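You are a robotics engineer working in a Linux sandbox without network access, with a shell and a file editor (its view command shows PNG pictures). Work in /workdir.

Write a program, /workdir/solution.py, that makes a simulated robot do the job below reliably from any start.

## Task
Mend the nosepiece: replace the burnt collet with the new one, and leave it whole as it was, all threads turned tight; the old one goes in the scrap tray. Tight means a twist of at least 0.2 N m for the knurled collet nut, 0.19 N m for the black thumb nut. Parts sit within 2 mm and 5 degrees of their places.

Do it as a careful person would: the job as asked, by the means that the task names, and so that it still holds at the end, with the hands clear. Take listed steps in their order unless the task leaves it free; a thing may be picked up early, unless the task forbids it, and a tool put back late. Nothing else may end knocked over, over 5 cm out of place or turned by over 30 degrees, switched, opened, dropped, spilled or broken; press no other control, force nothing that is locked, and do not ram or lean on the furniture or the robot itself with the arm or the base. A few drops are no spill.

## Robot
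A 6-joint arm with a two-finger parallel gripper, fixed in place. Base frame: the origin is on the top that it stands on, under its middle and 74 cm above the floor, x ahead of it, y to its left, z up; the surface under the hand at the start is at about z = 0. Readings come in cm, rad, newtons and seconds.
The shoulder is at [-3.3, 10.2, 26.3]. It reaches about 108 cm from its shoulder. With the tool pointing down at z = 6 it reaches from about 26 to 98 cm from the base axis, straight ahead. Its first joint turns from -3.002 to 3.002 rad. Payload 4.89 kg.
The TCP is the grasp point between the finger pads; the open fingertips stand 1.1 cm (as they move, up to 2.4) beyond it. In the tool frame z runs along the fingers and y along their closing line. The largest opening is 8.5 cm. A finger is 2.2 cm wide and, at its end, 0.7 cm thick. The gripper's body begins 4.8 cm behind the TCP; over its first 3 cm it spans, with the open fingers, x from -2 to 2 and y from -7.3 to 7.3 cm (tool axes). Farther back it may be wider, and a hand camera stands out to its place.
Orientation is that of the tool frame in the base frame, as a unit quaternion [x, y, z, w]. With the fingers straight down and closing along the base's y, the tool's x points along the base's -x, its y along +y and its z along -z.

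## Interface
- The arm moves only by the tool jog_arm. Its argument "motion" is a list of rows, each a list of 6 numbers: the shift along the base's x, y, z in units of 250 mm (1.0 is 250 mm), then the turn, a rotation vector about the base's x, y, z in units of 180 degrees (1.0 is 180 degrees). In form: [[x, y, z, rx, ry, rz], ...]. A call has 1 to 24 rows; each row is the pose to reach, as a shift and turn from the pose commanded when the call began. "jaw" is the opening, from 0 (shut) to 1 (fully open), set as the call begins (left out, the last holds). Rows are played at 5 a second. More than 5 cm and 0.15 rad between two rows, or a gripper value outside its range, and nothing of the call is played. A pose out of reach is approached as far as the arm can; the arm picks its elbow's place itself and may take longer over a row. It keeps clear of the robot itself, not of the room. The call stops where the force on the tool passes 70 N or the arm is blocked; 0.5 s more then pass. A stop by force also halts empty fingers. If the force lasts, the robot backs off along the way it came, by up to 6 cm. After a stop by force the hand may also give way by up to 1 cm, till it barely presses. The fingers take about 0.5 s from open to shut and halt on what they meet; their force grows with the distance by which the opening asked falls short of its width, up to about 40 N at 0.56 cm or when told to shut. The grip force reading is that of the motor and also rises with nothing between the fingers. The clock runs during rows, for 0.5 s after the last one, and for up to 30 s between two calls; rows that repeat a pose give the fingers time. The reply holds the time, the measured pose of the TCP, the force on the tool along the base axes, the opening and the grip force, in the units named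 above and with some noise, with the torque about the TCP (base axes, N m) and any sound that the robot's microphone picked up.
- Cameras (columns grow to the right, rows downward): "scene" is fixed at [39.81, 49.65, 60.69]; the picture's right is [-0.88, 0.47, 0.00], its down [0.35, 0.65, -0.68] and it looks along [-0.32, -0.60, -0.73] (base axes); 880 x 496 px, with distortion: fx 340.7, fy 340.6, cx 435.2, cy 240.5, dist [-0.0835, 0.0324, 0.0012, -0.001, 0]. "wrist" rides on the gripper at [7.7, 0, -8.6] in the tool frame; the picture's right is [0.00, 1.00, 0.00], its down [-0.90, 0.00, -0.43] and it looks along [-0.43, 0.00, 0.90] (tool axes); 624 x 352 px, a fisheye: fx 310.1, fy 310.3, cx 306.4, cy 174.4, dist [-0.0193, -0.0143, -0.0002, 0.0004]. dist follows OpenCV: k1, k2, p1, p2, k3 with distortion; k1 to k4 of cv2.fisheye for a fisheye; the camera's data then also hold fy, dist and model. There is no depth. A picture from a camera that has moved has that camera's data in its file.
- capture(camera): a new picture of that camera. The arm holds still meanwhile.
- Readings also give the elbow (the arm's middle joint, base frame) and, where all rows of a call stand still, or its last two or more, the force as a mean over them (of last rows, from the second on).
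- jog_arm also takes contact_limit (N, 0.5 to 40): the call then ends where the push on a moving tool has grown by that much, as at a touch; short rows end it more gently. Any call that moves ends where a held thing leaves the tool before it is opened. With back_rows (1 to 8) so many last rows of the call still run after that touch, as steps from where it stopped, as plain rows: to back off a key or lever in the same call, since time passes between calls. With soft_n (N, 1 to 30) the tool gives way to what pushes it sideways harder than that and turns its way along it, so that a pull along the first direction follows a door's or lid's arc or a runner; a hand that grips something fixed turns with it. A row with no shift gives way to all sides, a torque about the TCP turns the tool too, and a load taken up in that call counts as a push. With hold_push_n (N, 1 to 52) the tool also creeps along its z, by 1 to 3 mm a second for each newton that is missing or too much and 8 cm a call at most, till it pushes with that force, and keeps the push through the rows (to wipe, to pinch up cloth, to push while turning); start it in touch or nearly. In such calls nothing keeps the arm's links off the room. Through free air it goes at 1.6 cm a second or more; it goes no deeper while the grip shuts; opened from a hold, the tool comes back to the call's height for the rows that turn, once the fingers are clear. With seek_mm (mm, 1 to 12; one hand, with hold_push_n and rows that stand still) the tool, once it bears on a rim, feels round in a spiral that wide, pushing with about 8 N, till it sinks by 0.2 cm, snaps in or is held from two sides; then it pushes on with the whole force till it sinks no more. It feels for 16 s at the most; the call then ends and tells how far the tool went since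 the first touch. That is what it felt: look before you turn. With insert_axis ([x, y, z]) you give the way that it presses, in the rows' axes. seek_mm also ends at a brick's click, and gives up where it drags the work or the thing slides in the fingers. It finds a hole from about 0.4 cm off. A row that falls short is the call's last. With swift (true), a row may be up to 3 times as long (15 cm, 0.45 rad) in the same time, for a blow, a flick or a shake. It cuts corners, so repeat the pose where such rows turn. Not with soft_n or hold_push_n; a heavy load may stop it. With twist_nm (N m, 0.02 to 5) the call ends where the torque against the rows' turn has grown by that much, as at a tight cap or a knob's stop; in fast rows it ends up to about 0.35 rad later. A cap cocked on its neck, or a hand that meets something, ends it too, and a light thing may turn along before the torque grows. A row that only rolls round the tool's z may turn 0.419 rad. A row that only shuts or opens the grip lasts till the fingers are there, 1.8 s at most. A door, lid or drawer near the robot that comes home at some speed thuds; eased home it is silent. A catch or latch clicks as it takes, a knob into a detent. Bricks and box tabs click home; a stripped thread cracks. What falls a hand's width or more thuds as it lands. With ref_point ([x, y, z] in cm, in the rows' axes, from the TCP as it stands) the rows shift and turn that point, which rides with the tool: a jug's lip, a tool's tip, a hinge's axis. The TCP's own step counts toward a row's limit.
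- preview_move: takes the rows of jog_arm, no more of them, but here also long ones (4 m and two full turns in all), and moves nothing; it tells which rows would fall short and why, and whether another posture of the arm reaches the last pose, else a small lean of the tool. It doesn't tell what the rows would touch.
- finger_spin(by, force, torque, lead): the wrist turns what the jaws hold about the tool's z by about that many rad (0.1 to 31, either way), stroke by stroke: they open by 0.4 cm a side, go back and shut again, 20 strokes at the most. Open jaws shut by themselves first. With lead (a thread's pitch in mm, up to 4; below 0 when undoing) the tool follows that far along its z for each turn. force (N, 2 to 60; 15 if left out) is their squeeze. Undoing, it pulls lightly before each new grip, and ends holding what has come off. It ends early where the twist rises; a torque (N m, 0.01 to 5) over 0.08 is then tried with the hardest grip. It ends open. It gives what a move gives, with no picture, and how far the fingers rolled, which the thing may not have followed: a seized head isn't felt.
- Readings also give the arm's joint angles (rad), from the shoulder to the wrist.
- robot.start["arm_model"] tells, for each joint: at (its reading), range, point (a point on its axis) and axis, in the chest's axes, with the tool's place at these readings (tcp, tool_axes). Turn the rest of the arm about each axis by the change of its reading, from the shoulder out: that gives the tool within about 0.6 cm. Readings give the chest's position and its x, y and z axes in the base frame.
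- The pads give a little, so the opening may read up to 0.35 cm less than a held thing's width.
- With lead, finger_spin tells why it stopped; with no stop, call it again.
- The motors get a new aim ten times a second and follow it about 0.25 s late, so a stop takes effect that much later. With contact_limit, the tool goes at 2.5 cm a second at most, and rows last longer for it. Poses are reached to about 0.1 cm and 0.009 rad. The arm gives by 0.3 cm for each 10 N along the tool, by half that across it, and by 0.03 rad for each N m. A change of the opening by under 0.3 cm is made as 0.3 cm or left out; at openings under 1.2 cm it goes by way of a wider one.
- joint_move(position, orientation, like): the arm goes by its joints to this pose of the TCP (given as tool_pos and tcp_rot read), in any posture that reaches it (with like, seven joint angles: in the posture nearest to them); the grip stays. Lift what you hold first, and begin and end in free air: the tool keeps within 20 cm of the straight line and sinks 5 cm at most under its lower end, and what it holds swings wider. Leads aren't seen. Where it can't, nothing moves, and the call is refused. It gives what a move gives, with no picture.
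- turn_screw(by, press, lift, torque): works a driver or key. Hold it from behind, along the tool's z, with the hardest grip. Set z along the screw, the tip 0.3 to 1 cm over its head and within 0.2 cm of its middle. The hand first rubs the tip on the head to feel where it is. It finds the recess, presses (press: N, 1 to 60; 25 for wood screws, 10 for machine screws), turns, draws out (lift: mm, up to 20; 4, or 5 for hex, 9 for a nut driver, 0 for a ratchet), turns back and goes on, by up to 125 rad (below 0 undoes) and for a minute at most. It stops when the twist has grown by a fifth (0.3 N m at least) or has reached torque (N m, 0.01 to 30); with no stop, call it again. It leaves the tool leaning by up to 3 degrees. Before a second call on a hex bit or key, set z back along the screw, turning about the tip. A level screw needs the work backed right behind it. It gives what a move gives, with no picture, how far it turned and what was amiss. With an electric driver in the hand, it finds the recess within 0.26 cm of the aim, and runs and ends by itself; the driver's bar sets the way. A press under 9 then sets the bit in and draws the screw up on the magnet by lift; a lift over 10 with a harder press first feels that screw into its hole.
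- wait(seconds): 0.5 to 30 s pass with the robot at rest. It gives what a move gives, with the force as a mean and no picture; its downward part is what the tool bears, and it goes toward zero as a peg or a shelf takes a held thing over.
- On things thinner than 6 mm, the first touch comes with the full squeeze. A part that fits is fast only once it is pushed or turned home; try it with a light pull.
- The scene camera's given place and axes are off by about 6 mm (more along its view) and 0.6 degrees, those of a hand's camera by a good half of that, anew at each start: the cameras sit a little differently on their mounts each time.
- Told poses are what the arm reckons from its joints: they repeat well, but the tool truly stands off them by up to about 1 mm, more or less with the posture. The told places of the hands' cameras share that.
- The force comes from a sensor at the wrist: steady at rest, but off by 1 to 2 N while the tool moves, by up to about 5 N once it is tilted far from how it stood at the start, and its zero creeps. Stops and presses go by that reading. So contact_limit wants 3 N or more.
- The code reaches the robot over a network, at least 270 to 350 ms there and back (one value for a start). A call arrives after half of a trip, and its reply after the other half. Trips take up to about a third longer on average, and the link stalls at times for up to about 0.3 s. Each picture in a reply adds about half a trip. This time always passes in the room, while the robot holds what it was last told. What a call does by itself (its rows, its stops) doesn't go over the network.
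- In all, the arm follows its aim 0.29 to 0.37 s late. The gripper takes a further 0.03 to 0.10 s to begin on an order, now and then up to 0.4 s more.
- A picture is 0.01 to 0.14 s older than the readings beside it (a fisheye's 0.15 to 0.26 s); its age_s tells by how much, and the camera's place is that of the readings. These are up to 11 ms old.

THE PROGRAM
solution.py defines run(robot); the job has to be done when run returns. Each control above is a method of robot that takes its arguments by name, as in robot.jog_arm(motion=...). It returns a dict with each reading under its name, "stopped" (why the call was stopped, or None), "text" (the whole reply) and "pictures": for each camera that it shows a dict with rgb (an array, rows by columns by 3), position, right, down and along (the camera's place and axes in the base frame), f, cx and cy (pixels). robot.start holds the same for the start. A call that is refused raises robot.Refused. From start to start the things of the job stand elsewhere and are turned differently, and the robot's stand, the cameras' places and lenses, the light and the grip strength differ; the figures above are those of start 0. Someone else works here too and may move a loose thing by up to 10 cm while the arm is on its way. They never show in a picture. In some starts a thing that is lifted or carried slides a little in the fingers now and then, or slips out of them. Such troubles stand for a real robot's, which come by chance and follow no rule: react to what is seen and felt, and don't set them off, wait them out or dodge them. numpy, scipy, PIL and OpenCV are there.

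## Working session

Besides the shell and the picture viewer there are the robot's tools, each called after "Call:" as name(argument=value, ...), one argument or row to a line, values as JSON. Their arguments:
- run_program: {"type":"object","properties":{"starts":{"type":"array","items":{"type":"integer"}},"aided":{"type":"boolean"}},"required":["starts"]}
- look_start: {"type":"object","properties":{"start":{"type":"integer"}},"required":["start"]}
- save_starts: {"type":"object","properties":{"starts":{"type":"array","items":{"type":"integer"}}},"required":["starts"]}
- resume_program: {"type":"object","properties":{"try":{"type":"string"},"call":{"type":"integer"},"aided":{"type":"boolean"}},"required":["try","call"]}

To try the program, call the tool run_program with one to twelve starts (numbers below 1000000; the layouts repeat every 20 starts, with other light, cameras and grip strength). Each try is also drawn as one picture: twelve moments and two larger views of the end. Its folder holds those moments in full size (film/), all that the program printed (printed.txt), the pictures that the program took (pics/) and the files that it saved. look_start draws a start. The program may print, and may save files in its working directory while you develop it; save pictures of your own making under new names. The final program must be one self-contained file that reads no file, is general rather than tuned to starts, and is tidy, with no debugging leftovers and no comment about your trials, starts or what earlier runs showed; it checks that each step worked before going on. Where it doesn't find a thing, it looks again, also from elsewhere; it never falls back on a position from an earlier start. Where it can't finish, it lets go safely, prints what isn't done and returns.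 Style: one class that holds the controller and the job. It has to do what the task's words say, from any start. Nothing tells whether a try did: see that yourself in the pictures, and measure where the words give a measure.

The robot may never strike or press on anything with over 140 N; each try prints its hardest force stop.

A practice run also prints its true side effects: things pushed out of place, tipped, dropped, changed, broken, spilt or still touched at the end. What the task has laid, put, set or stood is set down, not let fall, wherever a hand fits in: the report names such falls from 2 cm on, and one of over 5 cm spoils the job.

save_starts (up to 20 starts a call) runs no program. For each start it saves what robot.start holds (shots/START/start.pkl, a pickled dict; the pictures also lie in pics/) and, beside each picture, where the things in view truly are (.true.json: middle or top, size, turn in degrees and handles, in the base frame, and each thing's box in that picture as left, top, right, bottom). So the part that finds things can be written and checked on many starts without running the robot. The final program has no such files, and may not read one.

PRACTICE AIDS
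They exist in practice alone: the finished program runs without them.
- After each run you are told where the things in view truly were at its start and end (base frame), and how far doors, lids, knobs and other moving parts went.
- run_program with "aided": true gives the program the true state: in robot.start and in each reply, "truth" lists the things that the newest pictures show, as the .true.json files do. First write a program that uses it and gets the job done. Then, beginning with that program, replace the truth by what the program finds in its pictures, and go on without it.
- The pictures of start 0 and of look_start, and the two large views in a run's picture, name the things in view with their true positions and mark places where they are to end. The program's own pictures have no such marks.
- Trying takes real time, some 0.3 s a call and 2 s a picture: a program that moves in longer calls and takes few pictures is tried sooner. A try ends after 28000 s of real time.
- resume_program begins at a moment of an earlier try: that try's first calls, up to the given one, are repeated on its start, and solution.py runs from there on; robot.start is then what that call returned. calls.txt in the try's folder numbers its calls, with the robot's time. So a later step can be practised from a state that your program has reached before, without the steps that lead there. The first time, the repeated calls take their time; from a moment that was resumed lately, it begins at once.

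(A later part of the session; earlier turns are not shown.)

Call:
run_program(
  starts=[1,3,5,7,8,10,11,13,14,15,16,17],
  aided=true,
)

```text
start 1: the program ran to its end; ended at 1361 s after 658 calls; force stops 0; side effects: none; picture: runs/017_start1/film.png
truly, at the start (base frame, cm): new collet middle [10.8, -67.2, 2.0], turned -130.0 degrees; aluminium foot middle [20.0, -75.0, 7.5], turned 90.0 degrees; knurled collet nut middle [20.0, -75.0, 5.1], turned 90.0 degrees; black thumb nut middle [20.0, -79.8, 8.6], turned 90.0 degrees; black thumb nut middle [20.0, -70.2, 8.6], turned 90.0 degrees; burnt collet middle [20.0, -75.0, 5.6], turned 90.0 degrees; gun scrap top [11.5, -55.2, 0.4], turned 91.0 degrees; scrap tray middle [11.5, -55.2, 1.5], turned 91.0 degrees; white collet holder middle [22.0, -55.0, 1.1], turned 90.0 degrees; two-way radio middle [-19.0, -28.0, 9.2], turned 102.0 degrees
truly, at the end (base frame, cm): new collet middle [20.0, -75.0, 5.6], turned -131.0 degrees; aluminium foot middle [20.0, -75.0, 7.5], turned 89.0 degrees; knurled collet nut middle [20.0, -75.0, 5.1], turned -86.0 degrees; black thumb nut middle [20.0, -79.8, 8.6], turned -78.0 degrees; black thumb nut middle [20.0, -70.2, 8.6], turned 87.0 degrees; burnt collet middle [11.7, -55.1, 2.4], turned 75.0 degrees; gun scrap top [11.5, -55.2, 0.4], turned 91.0 degrees; scrap tray middle [11.5, -55.2, 1.5], turned 91.0 degrees; white collet holder middle [22.0, -55.0, 1.1], turned 90.0 degrees; pencil middle [-22.0, -51.0, 0.4], turned 102.0 degrees; two-way radio middle [-19.0, -28.0, 9.2], turned 102.0 degrees
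Trying again: the left thumb nut has moved.

start 3: the program ran to its end; ended at 367 s after 170 calls; force stops 0; side effects: none; picture: runs/017_start3/film.png
truly, at the start (base frame, cm): new collet middle [75.3, 15.3, 2.0], turned -63.0 degrees; aluminium foot middle [75.0, 5.0, 7.6], turned -180.0 degrees; knurled collet nut middle [75.0, 5.0, 5.1], turned -180.0 degrees; black thumb nut middle [79.8, 5.0, 8.6], turned -180.0 degrees; black thumb nut middle [70.2, 5.0, 8.6], turned -180.0 degrees; gun scrap top [58.2, -14.5, 0.4], turned -165.0 degrees; white collet holder middle [55.0, 7.0, 1.1], turned 180.0 degrees
truly, at the end (base frame, cm): new collet middle [75.3, 15.3, 2.0], turned -63.0 degrees; aluminium foot middle [75.0, 5.0, 7.6], turned 180.0 degrees; knurled collet nut middle [75.0, 5.0, 5.1], turned -180.0 degrees; black thumb nut middle [90.2, 32.2, 1.1], turned 163.0 degrees; black thumb nut middle [70.2, 5.0, 8.6], turned -180.0 degrees; burnt collet middle [75.0, 5.0, 5.6], turned -180.0 degrees; gun scrap top [58.2, -14.5, 0.4], turned -165.0 degrees
Trying again: the left thumb nut slipped out of the fingers.
Stopped: there is no room to set the left thumb nut down. Not done: take the left thumb nut off; take the right thumb nut off; take the foot off; take the collet nut off; put the burnt collet in the scrap tray; put the new collet in; screw the collet nut on; put the foot on; screw the left thumb nut on; screw the right thumb nut on; see that the burnt collet is still in the tray.

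start 5: the program ran to its end; ended at 1612 s after 780 calls; force stops 0; side effects: none; picture: runs/017_start5/film.png
truly, at the start (base frame, cm): new collet middle [57.5, 8.7, 2.0], turned 68.0 degrees; aluminium foot middle [75.0, -5.0, 7.6], turned -180.0 degrees; knurled collet nut middle [75.0, -5.0, 5.1], turned -180.0 degrees; black thumb nut middle [79.8, -5.0, 8.6], turned -180.0 degrees; black thumb nut middle [70.2, -5.0, 8.6], turned -180.0 degrees; gun scrap top [50.7, -19.9, 0.4], turned -170.0 degrees
truly, at the end (base frame, cm): aluminium foot middle [75.0, -5.0, 7.5], turned 179.0 degrees; knurled collet nut middle [75.0, -5.0, 5.1], turned 1.0 degrees; black thumb nut middle [79.8, -5.0, 8.6], turned 175.0 degrees; black thumb nut middle [70.2, -5.0, 8.6], turned 57.0 degrees; burnt collet middle [50.6, -20.1, 2.4], turned 135.0 degrees; gun scrap top [50.7, -19.9, 0.4], turned -170.0 degrees; scrap tray middle [50.7, -19.9, 1.5], turned -170.0 degrees; white collet holder middle [55.0, -3.0, 1.1], turned 180.0 degrees; pencil middle [51.0, -47.0, 0.4], turned -168.0 degrees; two-way radio middle [28.0, -44.0, 9.3], turned -168.0 degrees
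Trying again: the foot has moved.
Trying again: the foot slipped out of the fingers.
Trying again: the right thumb nut slipped out of the fingers.

start 7: the program ran to its end; ended at 1395 s after 662 calls; force stops 0; side effects: none; picture: runs/017_start7/film.png
truly, at the start (base frame, cm): new collet middle [80.5, 23.0, 2.0], turned 122.0 degrees; aluminium foot middle [75.0, 10.0, 7.6], turned -180.0 degrees; knurled collet nut middle [75.0, 10.0, 5.1], turned -180.0 degrees; black thumb nut middle [79.8, 10.0, 8.6], turned -180.0 degrees; black thumb nut middle [70.2, 10.0, 8.6], turned -180.0 degrees; gun scrap top [55.0, 0.3, 0.4], turned -1.0 degrees
truly, at the end (base frame, cm): aluminium foot middle [75.0, 10.0, 7.5], turned 179.0 degrees; knurled collet nut middle [75.0, 10.0, 5.1], turned 3.0 degrees; black thumb nut middle [79.8, 10.0, 8.6], turned 175.0 degrees; black thumb nut middle [70.2, 10.0, 8.6], turned 175.0 degrees; burnt collet middle [55.0, 0.3, 2.4], turned 165.0 degrees; gun scrap top [55.0, 0.3, 0.4], turned -1.0 degrees; scrap tray middle [55.0, 0.3, 1.5], turned -1.0 degrees; white collet holder middle [55.0, 12.0, 1.1], turned 180.0 degrees; pencil middle [51.0, -32.0, 0.4], turned -168.0 degrees; two-way radio middle [28.0, -29.0, 9.3], turned -168.0 degrees
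Trying again: the foot slipped out of the fingers.
Trying again: the foot slipped out of the fingers.

start 8: the program ran to its end; ended at 1331 s after 635 calls; force stops 0; side effects: none; picture: runs/017_start8/film.png
truly, at the start (base frame, cm): new collet middle [89.3, -15.4, 2.0], turned -151.0 degrees; aluminium foot middle [75.0, -10.0, 7.6], turned -180.0 degrees; knurled collet nut middle [75.0, -10.0, 5.1], turned -180.0 degrees; black thumb nut middle [79.8, -10.0, 8.6], turned -180.0 degrees; black thumb nut middle [70.2, -10.0, 8.6], turned -180.0 degrees; gun scrap top [54.9, -23.6, 0.4], turned 175.0 degrees; white collet holder middle [55.0, -8.0, 1.1], turned -180.0 degrees
truly, at the end (base frame, cm): aluminium foot middle [75.0, -10.0, 7.5], turned 179.0 degrees; knurled collet nut middle [75.0, -10.0, 5.1], turned -54.0 degrees; black thumb nut middle [79.8, -10.0, 8.6], turned 173.0 degrees; black thumb nut middle [70.2, -10.0, 8.6], turned 175.0 degrees; burnt collet middle [55.1, -23.8, 2.4], turned 135.0 degrees; gun scrap top [54.9, -23.6, 0.4], turned 175.0 degrees; scrap tray middle [54.9, -23.6, 1.5], turned 175.0 degrees; white collet holder middle [55.0, -8.0, 1.1], turned -180.0 degrees; leaflet middle [85.1, -35.9, 13.3], turned -178.0 degrees; pencil middle [51.0, -52.0, 0.4], turned -168.0 degrees; two-way radio middle [28.0, -49.0, 9.3], turned -168.0 degrees

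start 10: the program ran to its end; ended at 1330 s after 634 calls; force stops 0; side effects: none; picture: runs/017_start10/film.png
truly, at the start (base frame, cm): new collet middle [70.8, -15.1, 2.0], turned 178.0 degrees; aluminium foot middle [75.0, 0.0, 7.6], turned -180.0 degrees; knurled collet nut middle [75.0, 0.0, 5.1], turned -180.0 degrees; black thumb nut middle [79.8, 0.0, 8.6], turned -180.0 degrees; black thumb nut middle [70.2, 0.0, 8.6], turned -180.0 degrees; gun scrap top [52.4, -10.7, 0.4], turned -152.0 degrees; white collet holder middle [55.0, 2.0, 1.1], turned -180.0 degrees; scrap tray middle [52.4, -10.7, 1.5], turned -152.0 degrees
truly, at the end (base frame, cm): aluminium foot middle [75.0, 0.1, 7.5], turned 180.0 degrees; knurled collet nut middle [75.0, 0.0, 5.1], turned -57.0 degrees; black thumb nut middle [79.8, 0.0, 8.6], turned 171.0 degrees; black thumb nut middle [70.2, 0.0, 8.6], turned 172.0 degrees; burnt collet middle [52.4, -10.7, 2.4], turned 150.0 degrees; gun scrap top [52.4, -10.7, 0.4], turned -152.0 degrees; scrap tray middle [52.4, -10.7, 1.5], turned -152.0 degrees; white collet holder middle [55.0, 2.0, 1.1], turned -180.0 degrees; pencil middle [51.0, -42.0, 0.4], turned -168.0 degrees; two-way radio middle [28.0, -39.0, 9.3], turned -168.0 degrees

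start 11: the program ran to its end; ended at 1319 s after 642 calls; force stops 0; side effects: none; picture: runs/017_start11/film.png
truly, at the start (base frame, cm): new collet middle [71.4, -5.8, 2.0], turned 115.0 degrees; aluminium foot middle [75.0, 0.0, 7.6], turned -180.0 degrees; knurled collet nut middle [75.0, 0.0, 5.1], turned -180.0 degrees; black thumb nut middle [79.8, 0.0, 8.6], turned -180.0 degrees; black thumb nut middle [70.2, 0.0, 8.6], turned -180.0 degrees; gun scrap top [60.5, -18.2, 0.4], turned -178.0 degrees; two-way radio middle [28.0, -39.0, 9.3], turned -168.0 degrees; pencil middle [51.0, -42.0, 0.4], turned -168.0 degrees
truly, at the end (base frame, cm): aluminium foot middle [74.9, 0.0, 7.5], turned 180.0 degrees; knurled collet nut middle [75.0, 0.0, 5.1], turned 3.0 degrees; black thumb nut middle [79.8, 0.0, 8.6], turned 177.0 degrees; black thumb nut middle [70.2, 0.0, 8.6], turned -180.0 degrees; burnt collet middle [60.7, -18.3, 2.4], turned 149.0 degrees; gun scrap top [60.5, -18.2, 0.4], turned -178.0 degrees; scrap tray middle [60.5, -18.2, 1.5], turned -178.0 degrees; white collet holder middle [55.0, 2.0, 1.1], turned 180.0 degrees; pencil middle [51.0, -42.0, 0.4], turned -168.0 degrees; two-way radio middle [28.0, -39.0, 9.3], turned -168.0 degrees

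start 13: the program ran to its end; ended at 1829 s after 906 calls; force stops 0; side effects: none; picture: runs/017_start13/film.png
truly, at the start (base frame, cm): new collet middle [65.8, -0.2, 2.0], turned 90.0 degrees; aluminium foot middle [80.0, -5.0, 7.6], turned 0.0 degrees; knurled collet nut middle [80.0, -5.0, 5.1], turned 0.0 degrees; black thumb nut middle [75.2, -5.0, 8.6], turned 0.0 degrees; black thumb nut middle [84.8, -5.0, 8.6], turned 0.0 degrees; gun scrap top [95.7, 8.8, 0.4], turned -7.0 degrees; leaflet middle [60.8, 19.1, 13.3], turned -8.0 degrees
truly, at the end (base frame, cm): new collet middle [80.0, -5.0, 5.6], turned 103.0 degrees; aluminium foot middle [80.0, -5.0, 7.5], turned 0.0 degrees; knurled collet nut middle [80.0, -5.0, 5.1], turned -177.0 degrees; black thumb nut middle [75.2, -5.0, 8.6], turned -7.0 degrees; black thumb nut middle [84.8, -5.0, 8.6], turned -5.0 degrees; burnt collet middle [95.8, 8.6, 2.4], turned -1.0 degrees; gun scrap top [95.7, 8.8, 0.4], turned -7.0 degrees; scrap tray middle [95.7, 8.8, 1.5], turned -7.0 degrees; white collet holder middle [100.0, -7.0, 1.1], turned 0.0 degrees; pencil middle [104.0, 37.0, 0.4], turned 12.0 degrees; leaflet middle [60.8, 19.1, 13.3], turned -8.0 degrees
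Trying again: the new collet would not go on.
Trying again: the new collet would not go on.

start 14: the program ran to its end; ended at 1302 s after 612 calls; force stops 0; side effects: none; picture: runs/017_start14/film.png
truly, at the start (base frame, cm): new collet middle [55.0, 16.6, 2.0], turned 110.0 degrees; aluminium foot middle [75.0, 0.0, 7.6], turned -180.0 degrees; knurled collet nut middle [75.0, 0.0, 5.1], turned -180.0 degrees; black thumb nut middle [79.8, 0.0, 8.6], turned -180.0 degrees; black thumb nut middle [70.2, 0.0, 8.6], turned -180.0 degrees; gun scrap top [53.7, -13.8, 0.4], turned -175.0 degrees; two-way radio middle [28.0, -39.0, 9.3], turned -168.0 degrees; pencil middle [51.0, -42.0, 0.4], turned -168.0 degrees; scrap tray middle [53.7, -13.8, 1.5], turned -175.0 degrees
truly, at the end (base frame, cm): aluminium foot middle [75.0, 0.1, 7.5], turned 180.0 degrees; knurled collet nut middle [75.0, 0.0, 5.1], turned -56.0 degrees; black thumb nut middle [79.8, 0.0, 8.6], turned 166.0 degrees; black thumb nut middle [70.2, 0.0, 8.6], turned 179.0 degrees; burnt collet middle [54.0, -14.1, 2.4], turned 151.0 degrees; gun scrap top [53.7, -13.8, 0.4], turned -175.0 degrees; scrap tray middle [53.7, -13.8, 1.5], turned -175.0 degrees; white collet holder middle [55.0, 2.0, 1.1], turned -180.0 degrees; pencil middle [51.0, -42.0, 0.4], turned -168.0 degrees; two-way radio middle [28.0, -39.0, 9.3], turned -168.0 degrees

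start 15: the program ran to its end; ended at 1286 s after 602 calls; force stops 0; side effects: none; picture: runs/017_start15/film.png
truly, at the start (base frame, cm): new collet middle [62.9, 14.2, 2.0], turned -145.0 degrees; aluminium foot middle [75.0, 10.0, 7.6], turned -180.0 degrees; knurled collet nut middle [75.0, 10.0, 5.1], turned -180.0 degrees; black thumb nut middle [79.8, 10.0, 8.6], turned -180.0 degrees; black thumb nut middle [70.2, 10.0, 8.6], turned -180.0 degrees; gun scrap top [50.6, -1.4, 0.4], turned -151.0 degrees; white collet holder middle [55.0, 12.0, 1.1], turned 180.0 degrees; scrap tray middle [50.6, -1.4, 1.5], turned -151.0 degrees
truly, at the end (base frame, cm): aluminium foot middle [75.0, 10.0, 7.5], turned 180.0 degrees; knurled collet nut middle [75.0, 10.0, 5.1], turned 3.0 degrees; black thumb nut middle [79.8, 10.0, 8.6], turned 177.0 degrees; black thumb nut middle [70.2, 10.0, 8.6], turned 178.0 degrees; burnt collet middle [50.6, -1.6, 2.4], turned 165.0 degrees; gun scrap top [50.6, -1.4, 0.4], turned -151.0 degrees; scrap tray middle [50.6, -1.4, 1.5], turned -151.0 degrees; white collet holder middle [55.0, 12.0, 1.1], turned 180.0 degrees; pencil middle [51.0, -32.0, 0.4], turned -168.0 degrees; two-way radio middle [28.0, -29.0, 9.3], turned -168.0 degrees; leaflet middle [89.6, -10.8, 13.3], turned -161.0 degrees

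start 16: the program ran to its end; ended at 1285 s after 616 calls; force stops 0; side effects: none; picture: runs/017_start16/film.png
truly, at the start (base frame, cm): new collet middle [76.8, 11.6, 2.0], turned 18.0 degrees; aluminium foot middle [75.0, 5.0, 7.6], turned -180.0 degrees; knurled collet nut middle [75.0, 5.0, 5.1], turned -180.0 degrees; black thumb nut middle [79.8, 5.0, 8.6], turned -180.0 degrees; black thumb nut middle [70.2, 5.0, 8.6], turned -180.0 degrees; gun scrap top [51.6, -10.8, 0.4], turned -162.0 degrees; two-way radio middle [28.0, -34.0, 9.3], turned -168.0 degrees; pencil middle [51.0, -37.0, 0.4], turned -168.0 degrees; scrap tray middle [51.6, -10.8, 1.5], turned -162.0 degrees
truly, at the end (base frame, cm): aluminium foot middle [75.1, 5.0, 7.5], turned 180.0 degrees; knurled collet nut middle [75.0, 5.0, 5.1], turned -2.0 degrees; black thumb nut middle [79.8, 5.0, 8.6], turned 173.0 degrees; black thumb nut middle [70.2, 5.0, 8.6], turned 172.0 degrees; burnt collet middle [51.8, -11.0, 2.4], turned 141.0 degrees; gun scrap top [51.6, -10.8, 0.4], turned -162.0 degrees; scrap tray middle [51.6, -10.8, 1.5], turned -162.0 degrees; white collet holder middle [55.0, 7.0, 1.1], turned 180.0 degrees; pencil middle [51.0, -37.0, 0.4], turned -168.0 degrees; two-way radio middle [28.0, -34.0, 9.3], turned -168.0 degrees

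start 17: the program ran to its end; ended at 1268 s after 614 calls; force stops 0; side effects: none; picture: runs/017_start17/film.png
truly, at the start (base frame, cm): new collet middle [29.1, -58.5, 2.0], turned -82.0 degrees; aluminium foot middle [20.0, -75.0, 7.5], turned 90.0 degrees; knurled collet nut middle [20.0, -75.0, 5.1], turned 90.0 degrees; black thumb nut middle [20.0, -79.8, 8.6], turned 90.0 degrees; black thumb nut middle [20.0, -70.2, 8.6], turned 90.0 degrees; burnt collet middle [20.0, -75.0, 5.6], turned 90.0 degrees; gun scrap top [4.5, -58.8, 0.4], turned 61.0 degrees; white collet holder middle [22.0, -55.0, 1.1], turned 90.0 degrees; scrap tray middle [4.5, -58.8, 1.5], turned 61.0 degrees
truly, at the end (base frame, cm): new collet middle [20.0, -75.0, 5.6], turned -98.0 degrees; aluminium foot middle [20.0, -74.9, 7.5], turned 90.0 degrees; knurled collet nut middle [20.0, -75.0, 5.1], turned -84.0 degrees; black thumb nut middle [20.0, -79.8, 8.6], turned 87.0 degrees; black thumb nut middle [20.0, -70.2, 8.6], turned 87.0 degrees; burnt collet middle [4.4, -58.9, 2.4], turned 75.0 degrees; gun scrap top [4.5, -58.8, 0.4], turned 61.0 degrees; scrap tray middle [4.5, -58.8, 1.5], turned 61.0 degrees; white collet holder middle [22.0, -55.0, 1.1], turned 90.0 degrees; pencil middle [-22.0, -51.0, 0.4], turned 102.0 degrees; two-way radio middle [-19.0, -28.0, 9.2], turned 102.0 degrees; leaflet middle [-2.0, -98.9, 13.3], turned 101.0 degrees
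Trying again: the collet nut has moved.
```

```bash
cd /workdir && ls && ls runs | tail -20 && wc -l src/* dev/* && cat dev/build.sh && cat src/a_geometry.py
```

```text
__pycache__
dev
main.py
pics
runs
shots
solution.py
src
start0
viz
015_start2
015_start4
015_start6
015_start9
016_start12
016_start2
016_start4
016_start6
017_start1
017_start10
017_start11
017_start13
017_start14
017_start15
017_start16
017_start17
017_start3
017_start5
017_start7
017_start8
     255 src/a_geometry.py
     231 src/b_vision.py
     830 src/c_job.py
     171 dev/aided1.py
      80 dev/base.py
       5 dev/build.sh
      82 dev/cal.pkl
      14 dev/camlib.py
   84803 dev/cols.pkl
      39 dev/cols.py
    1316 dev/core.py
      92 dev/dims.py
      68 dev/geo.py
      11 dev/handviz.py
       2 dev/logs.py
      48 dev/ov.py
      14 dev/sets.py
      15 dev/sheet.py
      12 dev/t1.py
      81 dev/tail.py
     152 dev/vis.py
      18 dev/x_drop.py
       2 dev/x_full.py
       2 dev/x_survey.py
   88343 total
#!/bin/bash
# usage: build.sh [extra python file]; no argument = clean build
cd /workdir; cat src/a_geometry.py src/b_vision.py src/c_job.py > main.py; cp main.py dev/core.py
if [ -z "$1" ]; then cp main.py solution.py; else cat main.py dev/tail.py $1 > solution.py; fi
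python3 -m py_compile solution.py && wc -l solution.py
"""Replace the burnt collet of a stud gun's nosepiece.

Things are found by fitting their shapes to the edges in the hand camera's pictures.
Lengths are in cm and angles in rad. A pose is a 4x4 matrix in the base frame.
"""
from types import SimpleNamespace

import cv2
import numpy as np
from numpy.linalg import inv, norm
from scipy.spatial.transform import Rotation

UP = np.array([0.0, 0.0, 1.0])
POINTING_DOWN = np.diag([-1.0, 1.0, -1.0])
SHOULDER = np.array([6.0, 0.0, 26.3])
CAMERA = np.array([7.7, 0.0, -8.6])
FULL_OPENING = 8.5
WRIST_LIMIT = 2.8
LEAN_LIMIT = np.radians(54)
SURVEY_HEIGHT = 34.0
MAP_SPAN, MAP_CELL = 45.0, 0.1
GOOD_FIT = 0.4
TORQUE_AIM, TORQUE_LEAST = 0.36, 0.28

# Colours as hue (degrees), its tolerance and the least saturation, in log-chroma.
HUES = {"bench": (-133, 26, 0.10), "teal": (180, 24, 0.07), "red": (5, 14, 0.45),
        "copper": (34, 22, 0.14), "brass": (76, 24, 0.16)}
BENCH_COLOUR = np.array([0.75, 0.86, 1.0])


# ---------------------------------------------------------------- poses and shapes

def rotation(vector):
    return cv2.Rodrigues(np.asarray(vector, float))[0]


def frame(position=(0, 0, 0), turn=(0, 0, 0)):
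    """A pose; turn is a rotation vector or a rotation matrix."""
    pose = np.eye(4)
    pose[:3, :3] = turn if np.ndim(turn) == 2 else rotation(turn)
    pose[:3, 3] = position
    return pose


def raised(pose, height):
    return frame(UP * height) @ pose


def moved(pose, points):
    return np.asarray(points, float) @ pose[:3, :3].T + pose[:3, 3]


def unit(vectors):
    return vectors / (norm(vectors, axis=-1, keepdims=True) + 1e-12)


def wrapped(angle):
    return (angle + np.pi) % (2 * np.pi) - np.pi


def heading(angle):
    return np.array([np.cos(angle), np.sin(angle), 0.0])


def bearing(vector):
    return np.arctan2(vector[1], vector[0])


def angle_between(a, b):
    return np.arctan2(norm(np.cross(a, b)), a @ b)


def swing(a, b):
    """The rotation vector of the shortest turn from direction a to direction b."""
    return unit(np.cross(a, b)) * angle_between(a, b)


def all_round(count):
    return np.arange(count) * 2 * np.pi / count


def attitude(yaw, lean=(0, 0, 0)):
    """The tool's orientation: pointing down, turned by yaw, then leant by a rotation vector."""
    return rotation(lean) @ rotation(UP * yaw) @ POINTING_DOWN


def yaw_and_lean(pose):
    lean = swing(-UP, pose[:3, 2])
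    return bearing(-rotation(-lean) @ pose[:3, 0]), lean


def circle(radius, x=0.0, y=0.0):
    angles = all_round(32 if radius > 0.7 else 20)
    return np.c_[x + radius * np.cos(angles), y + radius * np.sin(angles)]


def oblong(x0, x1, y0, y1):
    return np.array([[x0, y0], [x1, y0], [x1, y1], [x0, y1]], float)


def chamfered(x, y, cut):
    half = np.array([[x, cut - y], [x, y - cut], [x - cut, y], [cut - x, y]])
    return np.r_[half, -half]


def edge_rows(start, end, face_a, face_b, sharp):
    """Samples along one edge: point, direction, both faces' normals, sharpness."""
    count = max(1, round(norm(end - start) / 0.3))
    return [np.r_[start + (end - start) * (i + 0.5) / count, unit(end - start), face_a, face_b, sharp]
            for i in range(count)]


def solid(outline, z0, z1, taper=1.0, sharp=(True, True)):
    """A convex prism, narrowing by taper towards its top. Rims that aren't sharp show only in outline."""
    middle = outline.mean(0)
    low = np.c_[outline, np.full(len(outline), z0)]
    high = np.c_[middle + (outline - middle) * taper, np.full(len(outline), z1)]
    low_next, high_next = np.roll(low, -1, 0), np.roll(high, -1, 0)
    sides = unit(np.cross(low_next - low, high - low))
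    edges = []
    for i, side in enumerate(sides):
        edges += edge_rows(low[i], high[i], sides[i - 1], side, len(outline) < 8)
        edges += edge_rows(low[i], low_next[i], side, -UP, sharp[0])
        edges += edge_rows(high[i], high_next[i], side, UP, sharp[1])
    planes = np.r_[np.c_[sides, -(sides * low).sum(1)], [[0, 0, -1, z0], [0, 0, 1, -z1]]]
    return np.array(edges), planes, np.r_[low, high]


def mark(outline, z, facing=1):
    """The outline of a hole or a label on a level face."""
    ring = np.c_[outline, np.full(len(outline), z)]
    rows = [edge_rows(a, b, facing * UP, facing * UP, True) for a, b in zip(ring, np.roll(ring, -1, 0))]
    return np.vstack(rows), None, None


def shape_of(*pieces):
    """A shape made of solids and marks."""
    solids = [(planes, corners) for _, planes, corners in pieces if planes is not None]
    return SimpleNamespace(edges=np.vstack([edges for edges, _, _ in pieces]), solids=solids,
                           corners=np.vstack([corners for _, corners in solids]))


def joined(things):
    """One shape from (shape, pose) pairs."""
    pieces = []
    for shape, pose in things:
        edges = shape.edges.copy()
        edges[:, :12] = (edges[:, :12].reshape(-1, 3) @ pose[:3, :3].T).reshape(-1, 12)
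        edges[:, :3] += pose[:3, 3]
        pieces.append((edges, None, None))
        pieces += [(edges[:0], planes @ inv(pose), moved(pose, corners)) for planes, corners in shape.solids]
    return shape_of(*pieces)


def middle_of(shape, pose):
    return moved(pose, (shape.corners.min(0) + shape.corners.max(0)) / 2)


def resting(shape, turn, spot):
    """The pose in which a shape, so turned, stands on a spot with its middle over it."""
    pose = frame(turn=turn)
    offset = np.r_[middle_of(shape, pose)[:2], moved(pose, shape.corners)[:, 2].min()]
    return frame(spot - offset, turn)


def hidden(shape, points, eye):
    """Which of the points the shape's solids hide from the eye."""
    result = np.zeros(len(points), bool)
    for planes, _ in shape.solids:
        slope = (eye - points) @ planes[:, :3].T + 1e-12
        cut = -(points @ planes[:, :3].T + planes[:, 3] + 0.01) / slope
        result |= np.where(slope > 0, cut, 1).min(1) > np.where(slope < 0, cut, 0).max(1).clip(0)
    return result


# The stand's frame lies on the bench under the spindle, x through the legs, the label towards -y.
STAND = shape_of(
    solid(oblong(-7.55, 7.55, -5.74, 5.14), 0, 0.8, sharp=(False, True)),
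    mark(oblong(-4.62, 4.62, -5.12, -3.67), 0.81),
    solid(oblong(-2.85, 2.85, -2.73, 2.73), 0.8, 1.8, sharp=(True, False)),
    solid(oblong(-5.77, 5.77, -2.07, 2.07), 1.85, 2.57),
    solid(circle(1.45), 2.57, 3.4), solid(circle(0.93), 3.4, 5.03), mark(circle(0.52), 5.03),
    *[solid(circle(0.62, x), 2.57, 6.6) for x in (-4.8, 4.8)],
    *[solid(circle(0.33, x), 6.6, 8.23) for x in (-4.8, 4.8)],
    *[solid(circle(0.72, x, y), 0.8, 1.1, sharp=(False, False)) for x in (-6.38, 6.38) for y in (-4.4, 3.8)])
TRAY = shape_of(
    solid(oblong(-5.9, 5.9, -4.5, 4.5), 0, 0.4),
    *[solid(oblong(x, x + 0.3, -4.6, 4.6), 2.5, 3.0) for x in (-6.4, 6.1)],
    *[solid(oblong(-6.1, 6.1, y, y + 0.3), 2.5, 3.0) for y in (-4.85, 4.55)])
TRAY.edges = solid(chamfered(6.06, 4.6, 0.35), 0, 3.0, taper=1.06, sharp=(False, False))[0]
HOLDER = shape_of(solid(oblong(-5.5, 5.5, -2.8, 2.8), 0, 2.2))
COLLET = shape_of(solid(circle(0.46), 0, 1.43), solid(circle(0.85), 1.43, 1.75),
                  solid(circle(0.58), 1.75, 3.9, sharp=(True, False)),
                  solid(circle(0.58), 3.9, 4.0, taper=0.87, sharp=(False, True)), mark(circle(0.22), 4.0))
COLLET_NUT = shape_of(solid(circle(1.49), 0, 1.66, sharp=(True, False)),
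                      solid(circle(1.49), 1.66, 1.8, taper=0.91, sharp=(False, True)),
                      mark(circle(0.63), 1.8), mark(circle(0.95), 0, facing=-1))
THUMB_NUT = shape_of(solid(circle(0.77), 0, 1.08), solid(circle(1.29), 1.08, 2.1, sharp=(True, False)),
                     solid(circle(1.29), 2.1, 2.2, taper=0.92, sharp=(False, True)),
                     mark(circle(0.41), 2.2), mark(circle(0.41), 0, facing=-1))
FOOT = shape_of(solid(oblong(-6, 6, -1.69, 1.69), 0, 0.9), solid(circle(1.28), 0.9, 1.9), mark(circle(0.94), 1.9),
                mark(circle(0.94), 0, facing=-1),
                *[mark(circle(0.52, x), z, facing) for x in (-4.8, 4.8) for z, facing in ((0.9, 1), (0, -1))])


def tip_length(width):
    """How far the fingertips stand beyond the TCP at an opening."""
    return np.interp(width, [0, 1.2, 3.0, 4.5, 6.5, 8.5], [2.45, 2.48, 2.41, 2.24, 1.85, 1.13])


def block(low, high, spacing):
    """Points that fill a box."""
    axes = [np.linspace(a, b, int(abs(b - a) / spacing) + 2) for a, b in zip(low, high)]
    return np.stack(np.meshgrid(*axes), -1).reshape(-1, 3)


def finger_blocks(width):
    """Both fingers' pads and links as blocks of points, in the tool frame."""
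    half, tip = width / 2, tip_length(width)
    finger = [block((-1.1, half, tip - 3.75), (1.1, half + 0.75, tip), 0.4),
              block((-0.9, half + 0.7, tip - 4.2), (0.9, half + 1.5, tip - 0.7), 0.8),
              block((-2, half, -4.2), (2, half + 3.1, tip - 4.2), 1.0),
              block((-2, 0, -9.3), (2, max(6.2, half + 3.1), -4.8), 1.4)]
    return finger + [points * [1, -1, 1] for points in finger]


def hand_points(width):
    """The fingers, the gripper's body, the wrist and the camera as points, in the tool frame."""
    body = [np.c_[circle(4.0 if z > -16 else 5.0)[::2], np.full(16, z)] for z in np.arange(-6.3, -30, -2)]
    return np.vstack([*finger_blocks(width), *body, block((-6, -2, -13), (-4, 2, -8.3), 1.5),
                      block((6.4, -1.4, -11.6), (10.2, 1.4, -7.9), 1.2)])


def arm_joints(tool):
    """Where the wrist's two joints and the forearm's end are with the tool at a pose."""
    wrist = tool[:3, 3] - 24.2 * tool[:3, 2]
    offset = wrist - SHOULDER
    left = heading(bearing(offset) + np.arccos(min(1.0, 13.4 / norm(offset[:2]))))
    knuckle = wrist + 10.0 * unit(np.cross(left, tool[:3, 2]))
    return wrist, knuckle, knuckle - 12.7 * left


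def within_reach(tool):
    return 24 < norm(arm_joints(tool)[2] - SHOULDER) < 80.5


def arm_points(tool):
    """The underside of the wrist and of the forearm's end, as points in the tool frame."""
    wrist, knuckle, forearm = arm_joints(tool)
    spine = np.vstack([np.linspace(a, b, 4) for a, b in (
        (wrist, knuckle), (knuckle, forearm), (forearm, forearm + 15 * unit(SHOULDER + 20 * UP - forearm)))])
    skin = np.array([5.5 * heading(angle) - 2 * UP for angle in all_round(6)] + [-5.5 * UP])
    return moved(inv(tool), (spine[:, None] + skin).reshape(-1, 3))
```

```bash
cd /workdir && cat src/b_vision.py
```

```text
# ---------------------------------------------------------------- vision

def make_view(picture, mount, bench, fingers=()):
    """A picture made ready for fitting.

    mount corrects the camera's told pose, bench is the bench's colour in this camera,
    and fingers are blocks of points that stand in the way.
    """
    left, _, right = np.linalg.svd(np.c_[picture["right"], picture["down"], picture["along"]])
    rgb = picture["rgb"].astype(np.float32)
    view = SimpleNamespace(
        pose=frame(picture["position"], left @ right) @ mount, fisheye=picture["model"] == "fisheye",
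        focal=np.array([picture["f"], picture["fy"]]), centre=np.array([picture["cx"], picture["cy"]]),
        dist=picture["dist"], image=cv2.GaussianBlur(np.sqrt(rgb / 255 + 0.02), (0, 0), 0.6),
        paints={}, glare=ramp(rgb.max(2), 200, 235),
        colour=(cv2.GaussianBlur(rgb, (0, 0), 0.8) + 8) * np.float32(BENCH_COLOUR / bench))
    clear = np.ones(rgb.shape[:2], np.float32)
    if view.fisheye:
        rows, columns = np.indices(clear.shape)
        clear[np.hypot(columns - view.centre[0], rows - view.centre[1]) > 0.49 * clear.shape[1]] = 0
    for points in fingers:
        cv2.fillConvexPoly(clear, cv2.convexHull(project(view, points).round().astype(np.int32)), 0)
    view.clear = cv2.erode(clear, np.ones((5, 5)), borderValue=0)
    return view


def project(view, points):
    local = (points - view.pose[:3, 3]) @ view.pose[:3, :3]
    k = view.dist
    if view.fisheye:
        off = np.hypot(local[..., 0], local[..., 1]) + 1e-12
        angle = np.arctan2(off, local[..., 2])
        a2 = np.minimum(angle, 1.3) ** 2
        flat = local[..., :2] * (angle * (1 + a2 * (k[0] + a2 * (k[1] + a2 * (k[2] + a2 * k[3])))) / off)[..., None]
    else:
        flat = local[..., :2] / np.maximum(local[..., 2:], 1e-3)
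        x, y = flat[..., 0], flat[..., 1]
        r2 = np.minimum(x * x + y * y, 4.0)
        gain = 1 + r2 * (k[0] + r2 * (k[1] + r2 * k[4])) + 2 * k[2] * y + 2 * k[3] * x
        flat = np.stack([x * gain + k[3] * r2, y * gain + k[2] * r2], -1)
    return flat * view.focal + view.centre


def sample(image, pixels):
    """The image's values at the pixels, zero outside it."""
    if pixels.size == 0:
        return np.zeros(pixels.shape[:-1] + image.shape[2:])
    flat = np.clip(pixels, -9, 9999).reshape(-1, pixels.shape[-2], 2).astype(np.float32)
    values = cv2.remap(image, flat, None, cv2.INTER_LINEAR, borderMode=cv2.BORDER_CONSTANT)
    return values.reshape(pixels.shape[:-1] + image.shape[2:])


def ramp(value, zero, one):
    return np.clip((value - zero) / (one - zero), 0, 1)


def paint_map(view, paint):
    """How well each pixel fits a paint, from 0 to 1."""
    if paint not in view.paints:
        red, green, blue = np.log(view.colour).transpose(2, 0, 1)
        saturation, light = np.hypot(red - green, green - blue), view.colour.max(2)
        if paint in HUES:
            hue, tolerance, least = HUES[paint]
            off = np.degrees(abs(wrapped(np.arctan2(green - blue, red - green) - np.radians(hue))))
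            match = ramp(off, 1.3 * tolerance, 0.7 * tolerance) * ramp(saturation, 0.7 * least, 1.3 * least)
            if paint in ("copper", "brass"):
                match = np.maximum(match, view.glare * cv2.dilate(match, np.ones((9, 9))))
        elif paint == "burnt":
            match = ramp(light, 0.45, 0.3)
        elif paint == "white":
            match = ramp(light, 1.2, 1.5)
        elif paint == "black":
            match = np.maximum(ramp(saturation, 0.15, 0.1) * ramp(light, 0.9, 0.7), ramp(light, 0.3, 0.2))
        else:
            match = (1 - sum(paint_map(view, other) for other in ("bench", "teal", "red"))).clip(0)
        view.paints[paint] = (match * view.clear).astype(np.float32)
    return view.paints[paint]


def ground_grid(centre, span, cell, z=0.0):
    steps = np.arange(-round(span / cell), round(span / cell) + 1) * cell
    x, y = np.meshgrid(centre[0] + steps, centre[1] + steps)
    return np.stack([x, y, np.full_like(x, z)], -1)


def bench_colour(picture, mount, centre, span, share):
    """The colour of the bluest share of the ground that a picture shows round a centre."""
    view = make_view(picture, mount, BENCH_COLOUR)
    colours = sample(view.colour, project(view, ground_grid(centre, span, span / 60))).reshape(-1, 3)
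    colours = colours[colours.min(1) > 45]
    if len(colours) < 50:
        return BENCH_COLOUR * 150
    blueness = colours[:, 2] / colours[:, 0]
    return np.median(colours[blueness >= np.quantile(blueness, 1 - share)], 0)


def ground_plan(views, paint, grid):
    """How well all views that show a grid point agree that it has the paint."""
    logs, count = 0, 0
    for view in views:
        pixels = project(view, grid)
        seen = sample(view.clear, pixels)
        logs = logs + seen * np.log(sample(paint_map(view, paint), pixels) + 0.1)
        count = count + seen
    return np.where(count > 0.5, np.exp(logs / np.maximum(count, 0.5)) - 0.1, 0).astype(np.float32)


def guesses(views, shape, paint, turns, centre, span, allowed=None, levels=(0.0,), cell=0.3):
    """Rough poses of a shape, at allowed places, where the views show its paint in its outline; best first."""
    plans, found = {}, []
    places = 1 if allowed is None else allowed(ground_grid(centre, span, cell)).astype(np.float32)
    for turn in turns:
        pose = resting(shape, turn, np.zeros(3))
        half = int((abs(moved(pose, shape.corners)[:, :2]).max() + 1.2) / cell) + 2
        inside = np.zeros((2 * half + 1,) * 2, np.float32)
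        for _, corners in shape.solids:
            outline = (moved(pose, corners)[:, :2] / cell + half).round().astype(np.int32)
            cv2.fillConvexPoly(inside, cv2.convexHull(outline), 1)
        around = cv2.dilate(inside, np.ones((3, 3)), iterations=max(2, round(0.9 / cell))) - inside
        for level in levels:
            z = round(2 * (level + min(middle_of(shape, pose)[2], 1.0))) / 2
            grid = ground_grid(centre, span, cell, z)
            if z not in plans:
                plans[z] = ground_plan(views, paint, grid)
            response = cv2.filter2D(plans[z], -1, inside / inside.sum() - around / around.sum()) * places
            for _ in range(4):
                _, value, _, (column, row) = cv2.minMaxLoc(response)
                found.append((value, frame([*grid[row, column, :2], level]) @ pose))
                cv2.circle(response, (column, row), half, 0, -1)
    return sorted(found, key=lambda guess: -guess[0])


def visible_edges(view, shape, pose, screen=None):
    """The edge samples of a shape that the view shows: points, pixels, and normals in the picture."""
    rows = shape.edges
    eye = moved(inv(pose), view.pose[:3, 3])
    sight = unit(eye - rows[:, :3])
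    front_a, front_b = (sight * rows[:, 6:9]).sum(1), (sight * rows[:, 9:12]).sum(1)
    rows = rows[np.where(rows[:, 12] > 0, np.maximum(front_a, front_b) > 0.08, front_a * front_b < 0)]
    rows = rows[~hidden(shape, rows[:, :3], eye)]
    points = moved(pose, rows[:, :3])
    pixels = project(view, points)
    along = project(view, moved(pose, rows[:, :3] + 0.05 * rows[:, 3:6])) - pixels
    keep = sample(view.clear, pixels) > 0.9
    if screen is not None:
        keep &= ~hidden(screen, points, view.pose[:3, 3])
    return points[keep], pixels[keep], unit(along[keep] @ [[0, 1], [-1, 0]])


def edge_search(view, pixels, normals, reach):
    """The offset along each normal to the likeliest edge, and the trust in that edge from 0 to 1."""
    steps = np.arange(-reach - 1.0, reach + 1.01, 0.5)
    line = pixels[:, None] + steps[:, None] * normals[:, None]
    beside = normals[:, None, ::-1] * [1, -1]
    before, here, after = (sample(view.image, line + k * beside) for k in (-1, 0, 1))
    profile = (before + here + after) / 3
    across = norm(profile[:, 2:] - profile[:, :-2], axis=2)
    left, peak, right = across[:, :-2], across[:, 1:-1], across[:, 2:]
    slant = norm(after - before, axis=2)[:, 2:-2] / (2 * peak + 1e-6)
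    trust = ((peak >= left) & (peak > right)) * ramp(peak, 0.008, 0.035) / (1 + (slant / 0.6) ** 4)
    steps = steps[2:-2]
    best = np.arange(len(pixels)), (trust * np.sqrt(peak) * np.exp(-(steps / reach) ** 2)).argmax(1)
    shift = 0.25 * (left - right)[best] / np.minimum((left - 2 * peak + right)[best], -1e-6)
    return steps[best[1]] + shift.clip(-0.5, 0.5), trust[best]


def adjust(views, shape, pose, spread, reaches, basis=None, screen=None, mount_spread=(0,) * 6):
    """Fit a shape's pose to the edges in the views; gives the pose and a correction of the camera's mount.

    spread says how far the pose may shift along and turn about the axes of basis,
    mount_spread the same for the camera. Each reach (pixels) makes one round.
    """
    basis = frame(middle_of(shape, pose)) if basis is None else basis
    local, scale, state = inv(basis) @ pose, np.r_[spread, mount_spread], np.zeros(12)
    mount = np.eye(4)
    for reach in reaches:
        slopes, offsets, trusts = [], [], []
        for view in views:
            view = SimpleNamespace(**{**vars(view), "pose": view.pose @ mount})
            points, pixels, normals = visible_edges(view, shape, pose, screen)
            offset, trust = edge_search(view, pixels, normals, reach)
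            pull = ((project(view, points + 0.01 * np.eye(3)[:, None]) - pixels) * normals).sum(2).T / 0.01
            slopes.append(np.hstack([sign * vectors @ axes[:3, :3] for sign, axes in ((1, basis), (-1, view.pose))
                                     for vectors in (pull, np.cross(points - axes[:3, 3], pull))]))
            offsets.append(offset)
            trusts.append(trust)
        slope, offset, trust = np.vstack(slopes) * scale, np.concatenate(offsets), np.concatenate(trusts)
        step = np.zeros(12)
        for width in (0.6, 0.4, 0.3, 0.25):
            weighted = slope.T * (trust / (1 + ((offset - slope @ step) / (width * reach)) ** 2))
            step = np.linalg.solve(weighted @ slope + np.eye(12), weighted @ offset - state)
        state += step
        change = (state * scale).reshape(4, 3)
        pose, mount = basis @ frame(*change[:2]) @ local, frame(*change[2:])
    return pose, mount


def agreement(views, shape, pose, paint=None, screen=None):
    """The share of a shape's edges that the views show in place, with its paint on one side."""
    scores = []
    for view in views:
        _, pixels, normals = visible_edges(view, shape, pose, screen)
        offset, trust = edge_search(view, pixels, normals, 1.5)
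        score = trust * np.exp(-(offset / 1.1) ** 2)
        if paint:
            sides = pixels + np.array([-2.5, -1.5, 1.5, 2.5])[:, None, None] * normals
            score *= 0.2 + 0.8 * sample(paint_map(view, paint), sides).max(0)
        scores.append(score)
    scores = np.concatenate(scores)
    return scores.sum() / (len(scores) + 10)


def best_fit(views, shape, paint, poses, spread, screen=None, possible=lambda pose: True):
    """Refine each of the poses; gives the score and the pose of the best that is possible."""
    def refined(starts, reaches):
        ends = [adjust(views, shape, pose, spread, reaches, screen=screen)[0] for pose in starts]
        fits = [(agreement(views, shape, pose, paint, screen), pose) for pose in ends if possible(pose)]
        return sorted(fits, key=lambda fit: -fit[0])

    finest = refined([pose for _, pose in refined(poses, (8, 5, 3))[:5]], (4, 3, 2, 2))
    return finest[0] if finest else (0.0, None)


def stand_evidence(view, grid):
    """Where, on a grid of 1 cm, a view shows a teal plate with red on it and bench all round, else wide bench."""
    teal, red, bench = (sample(paint_map(view, paint), project(view, grid)) for paint in ("teal", "red", "bench"))
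    around = (cv2.blur(bench, (31, 31)) * 31 ** 2 - cv2.blur(bench, (19, 19)) * 19 ** 2) / (31 ** 2 - 19 ** 2)
    plate = cv2.blur(teal, (13, 13)).clip(0, 0.4) * (0.3 + ramp(cv2.blur(red, (9, 9)), 0, 0.04))
    return plate * around ** 2 + 0.04 * cv2.blur(bench, (51, 51))
```

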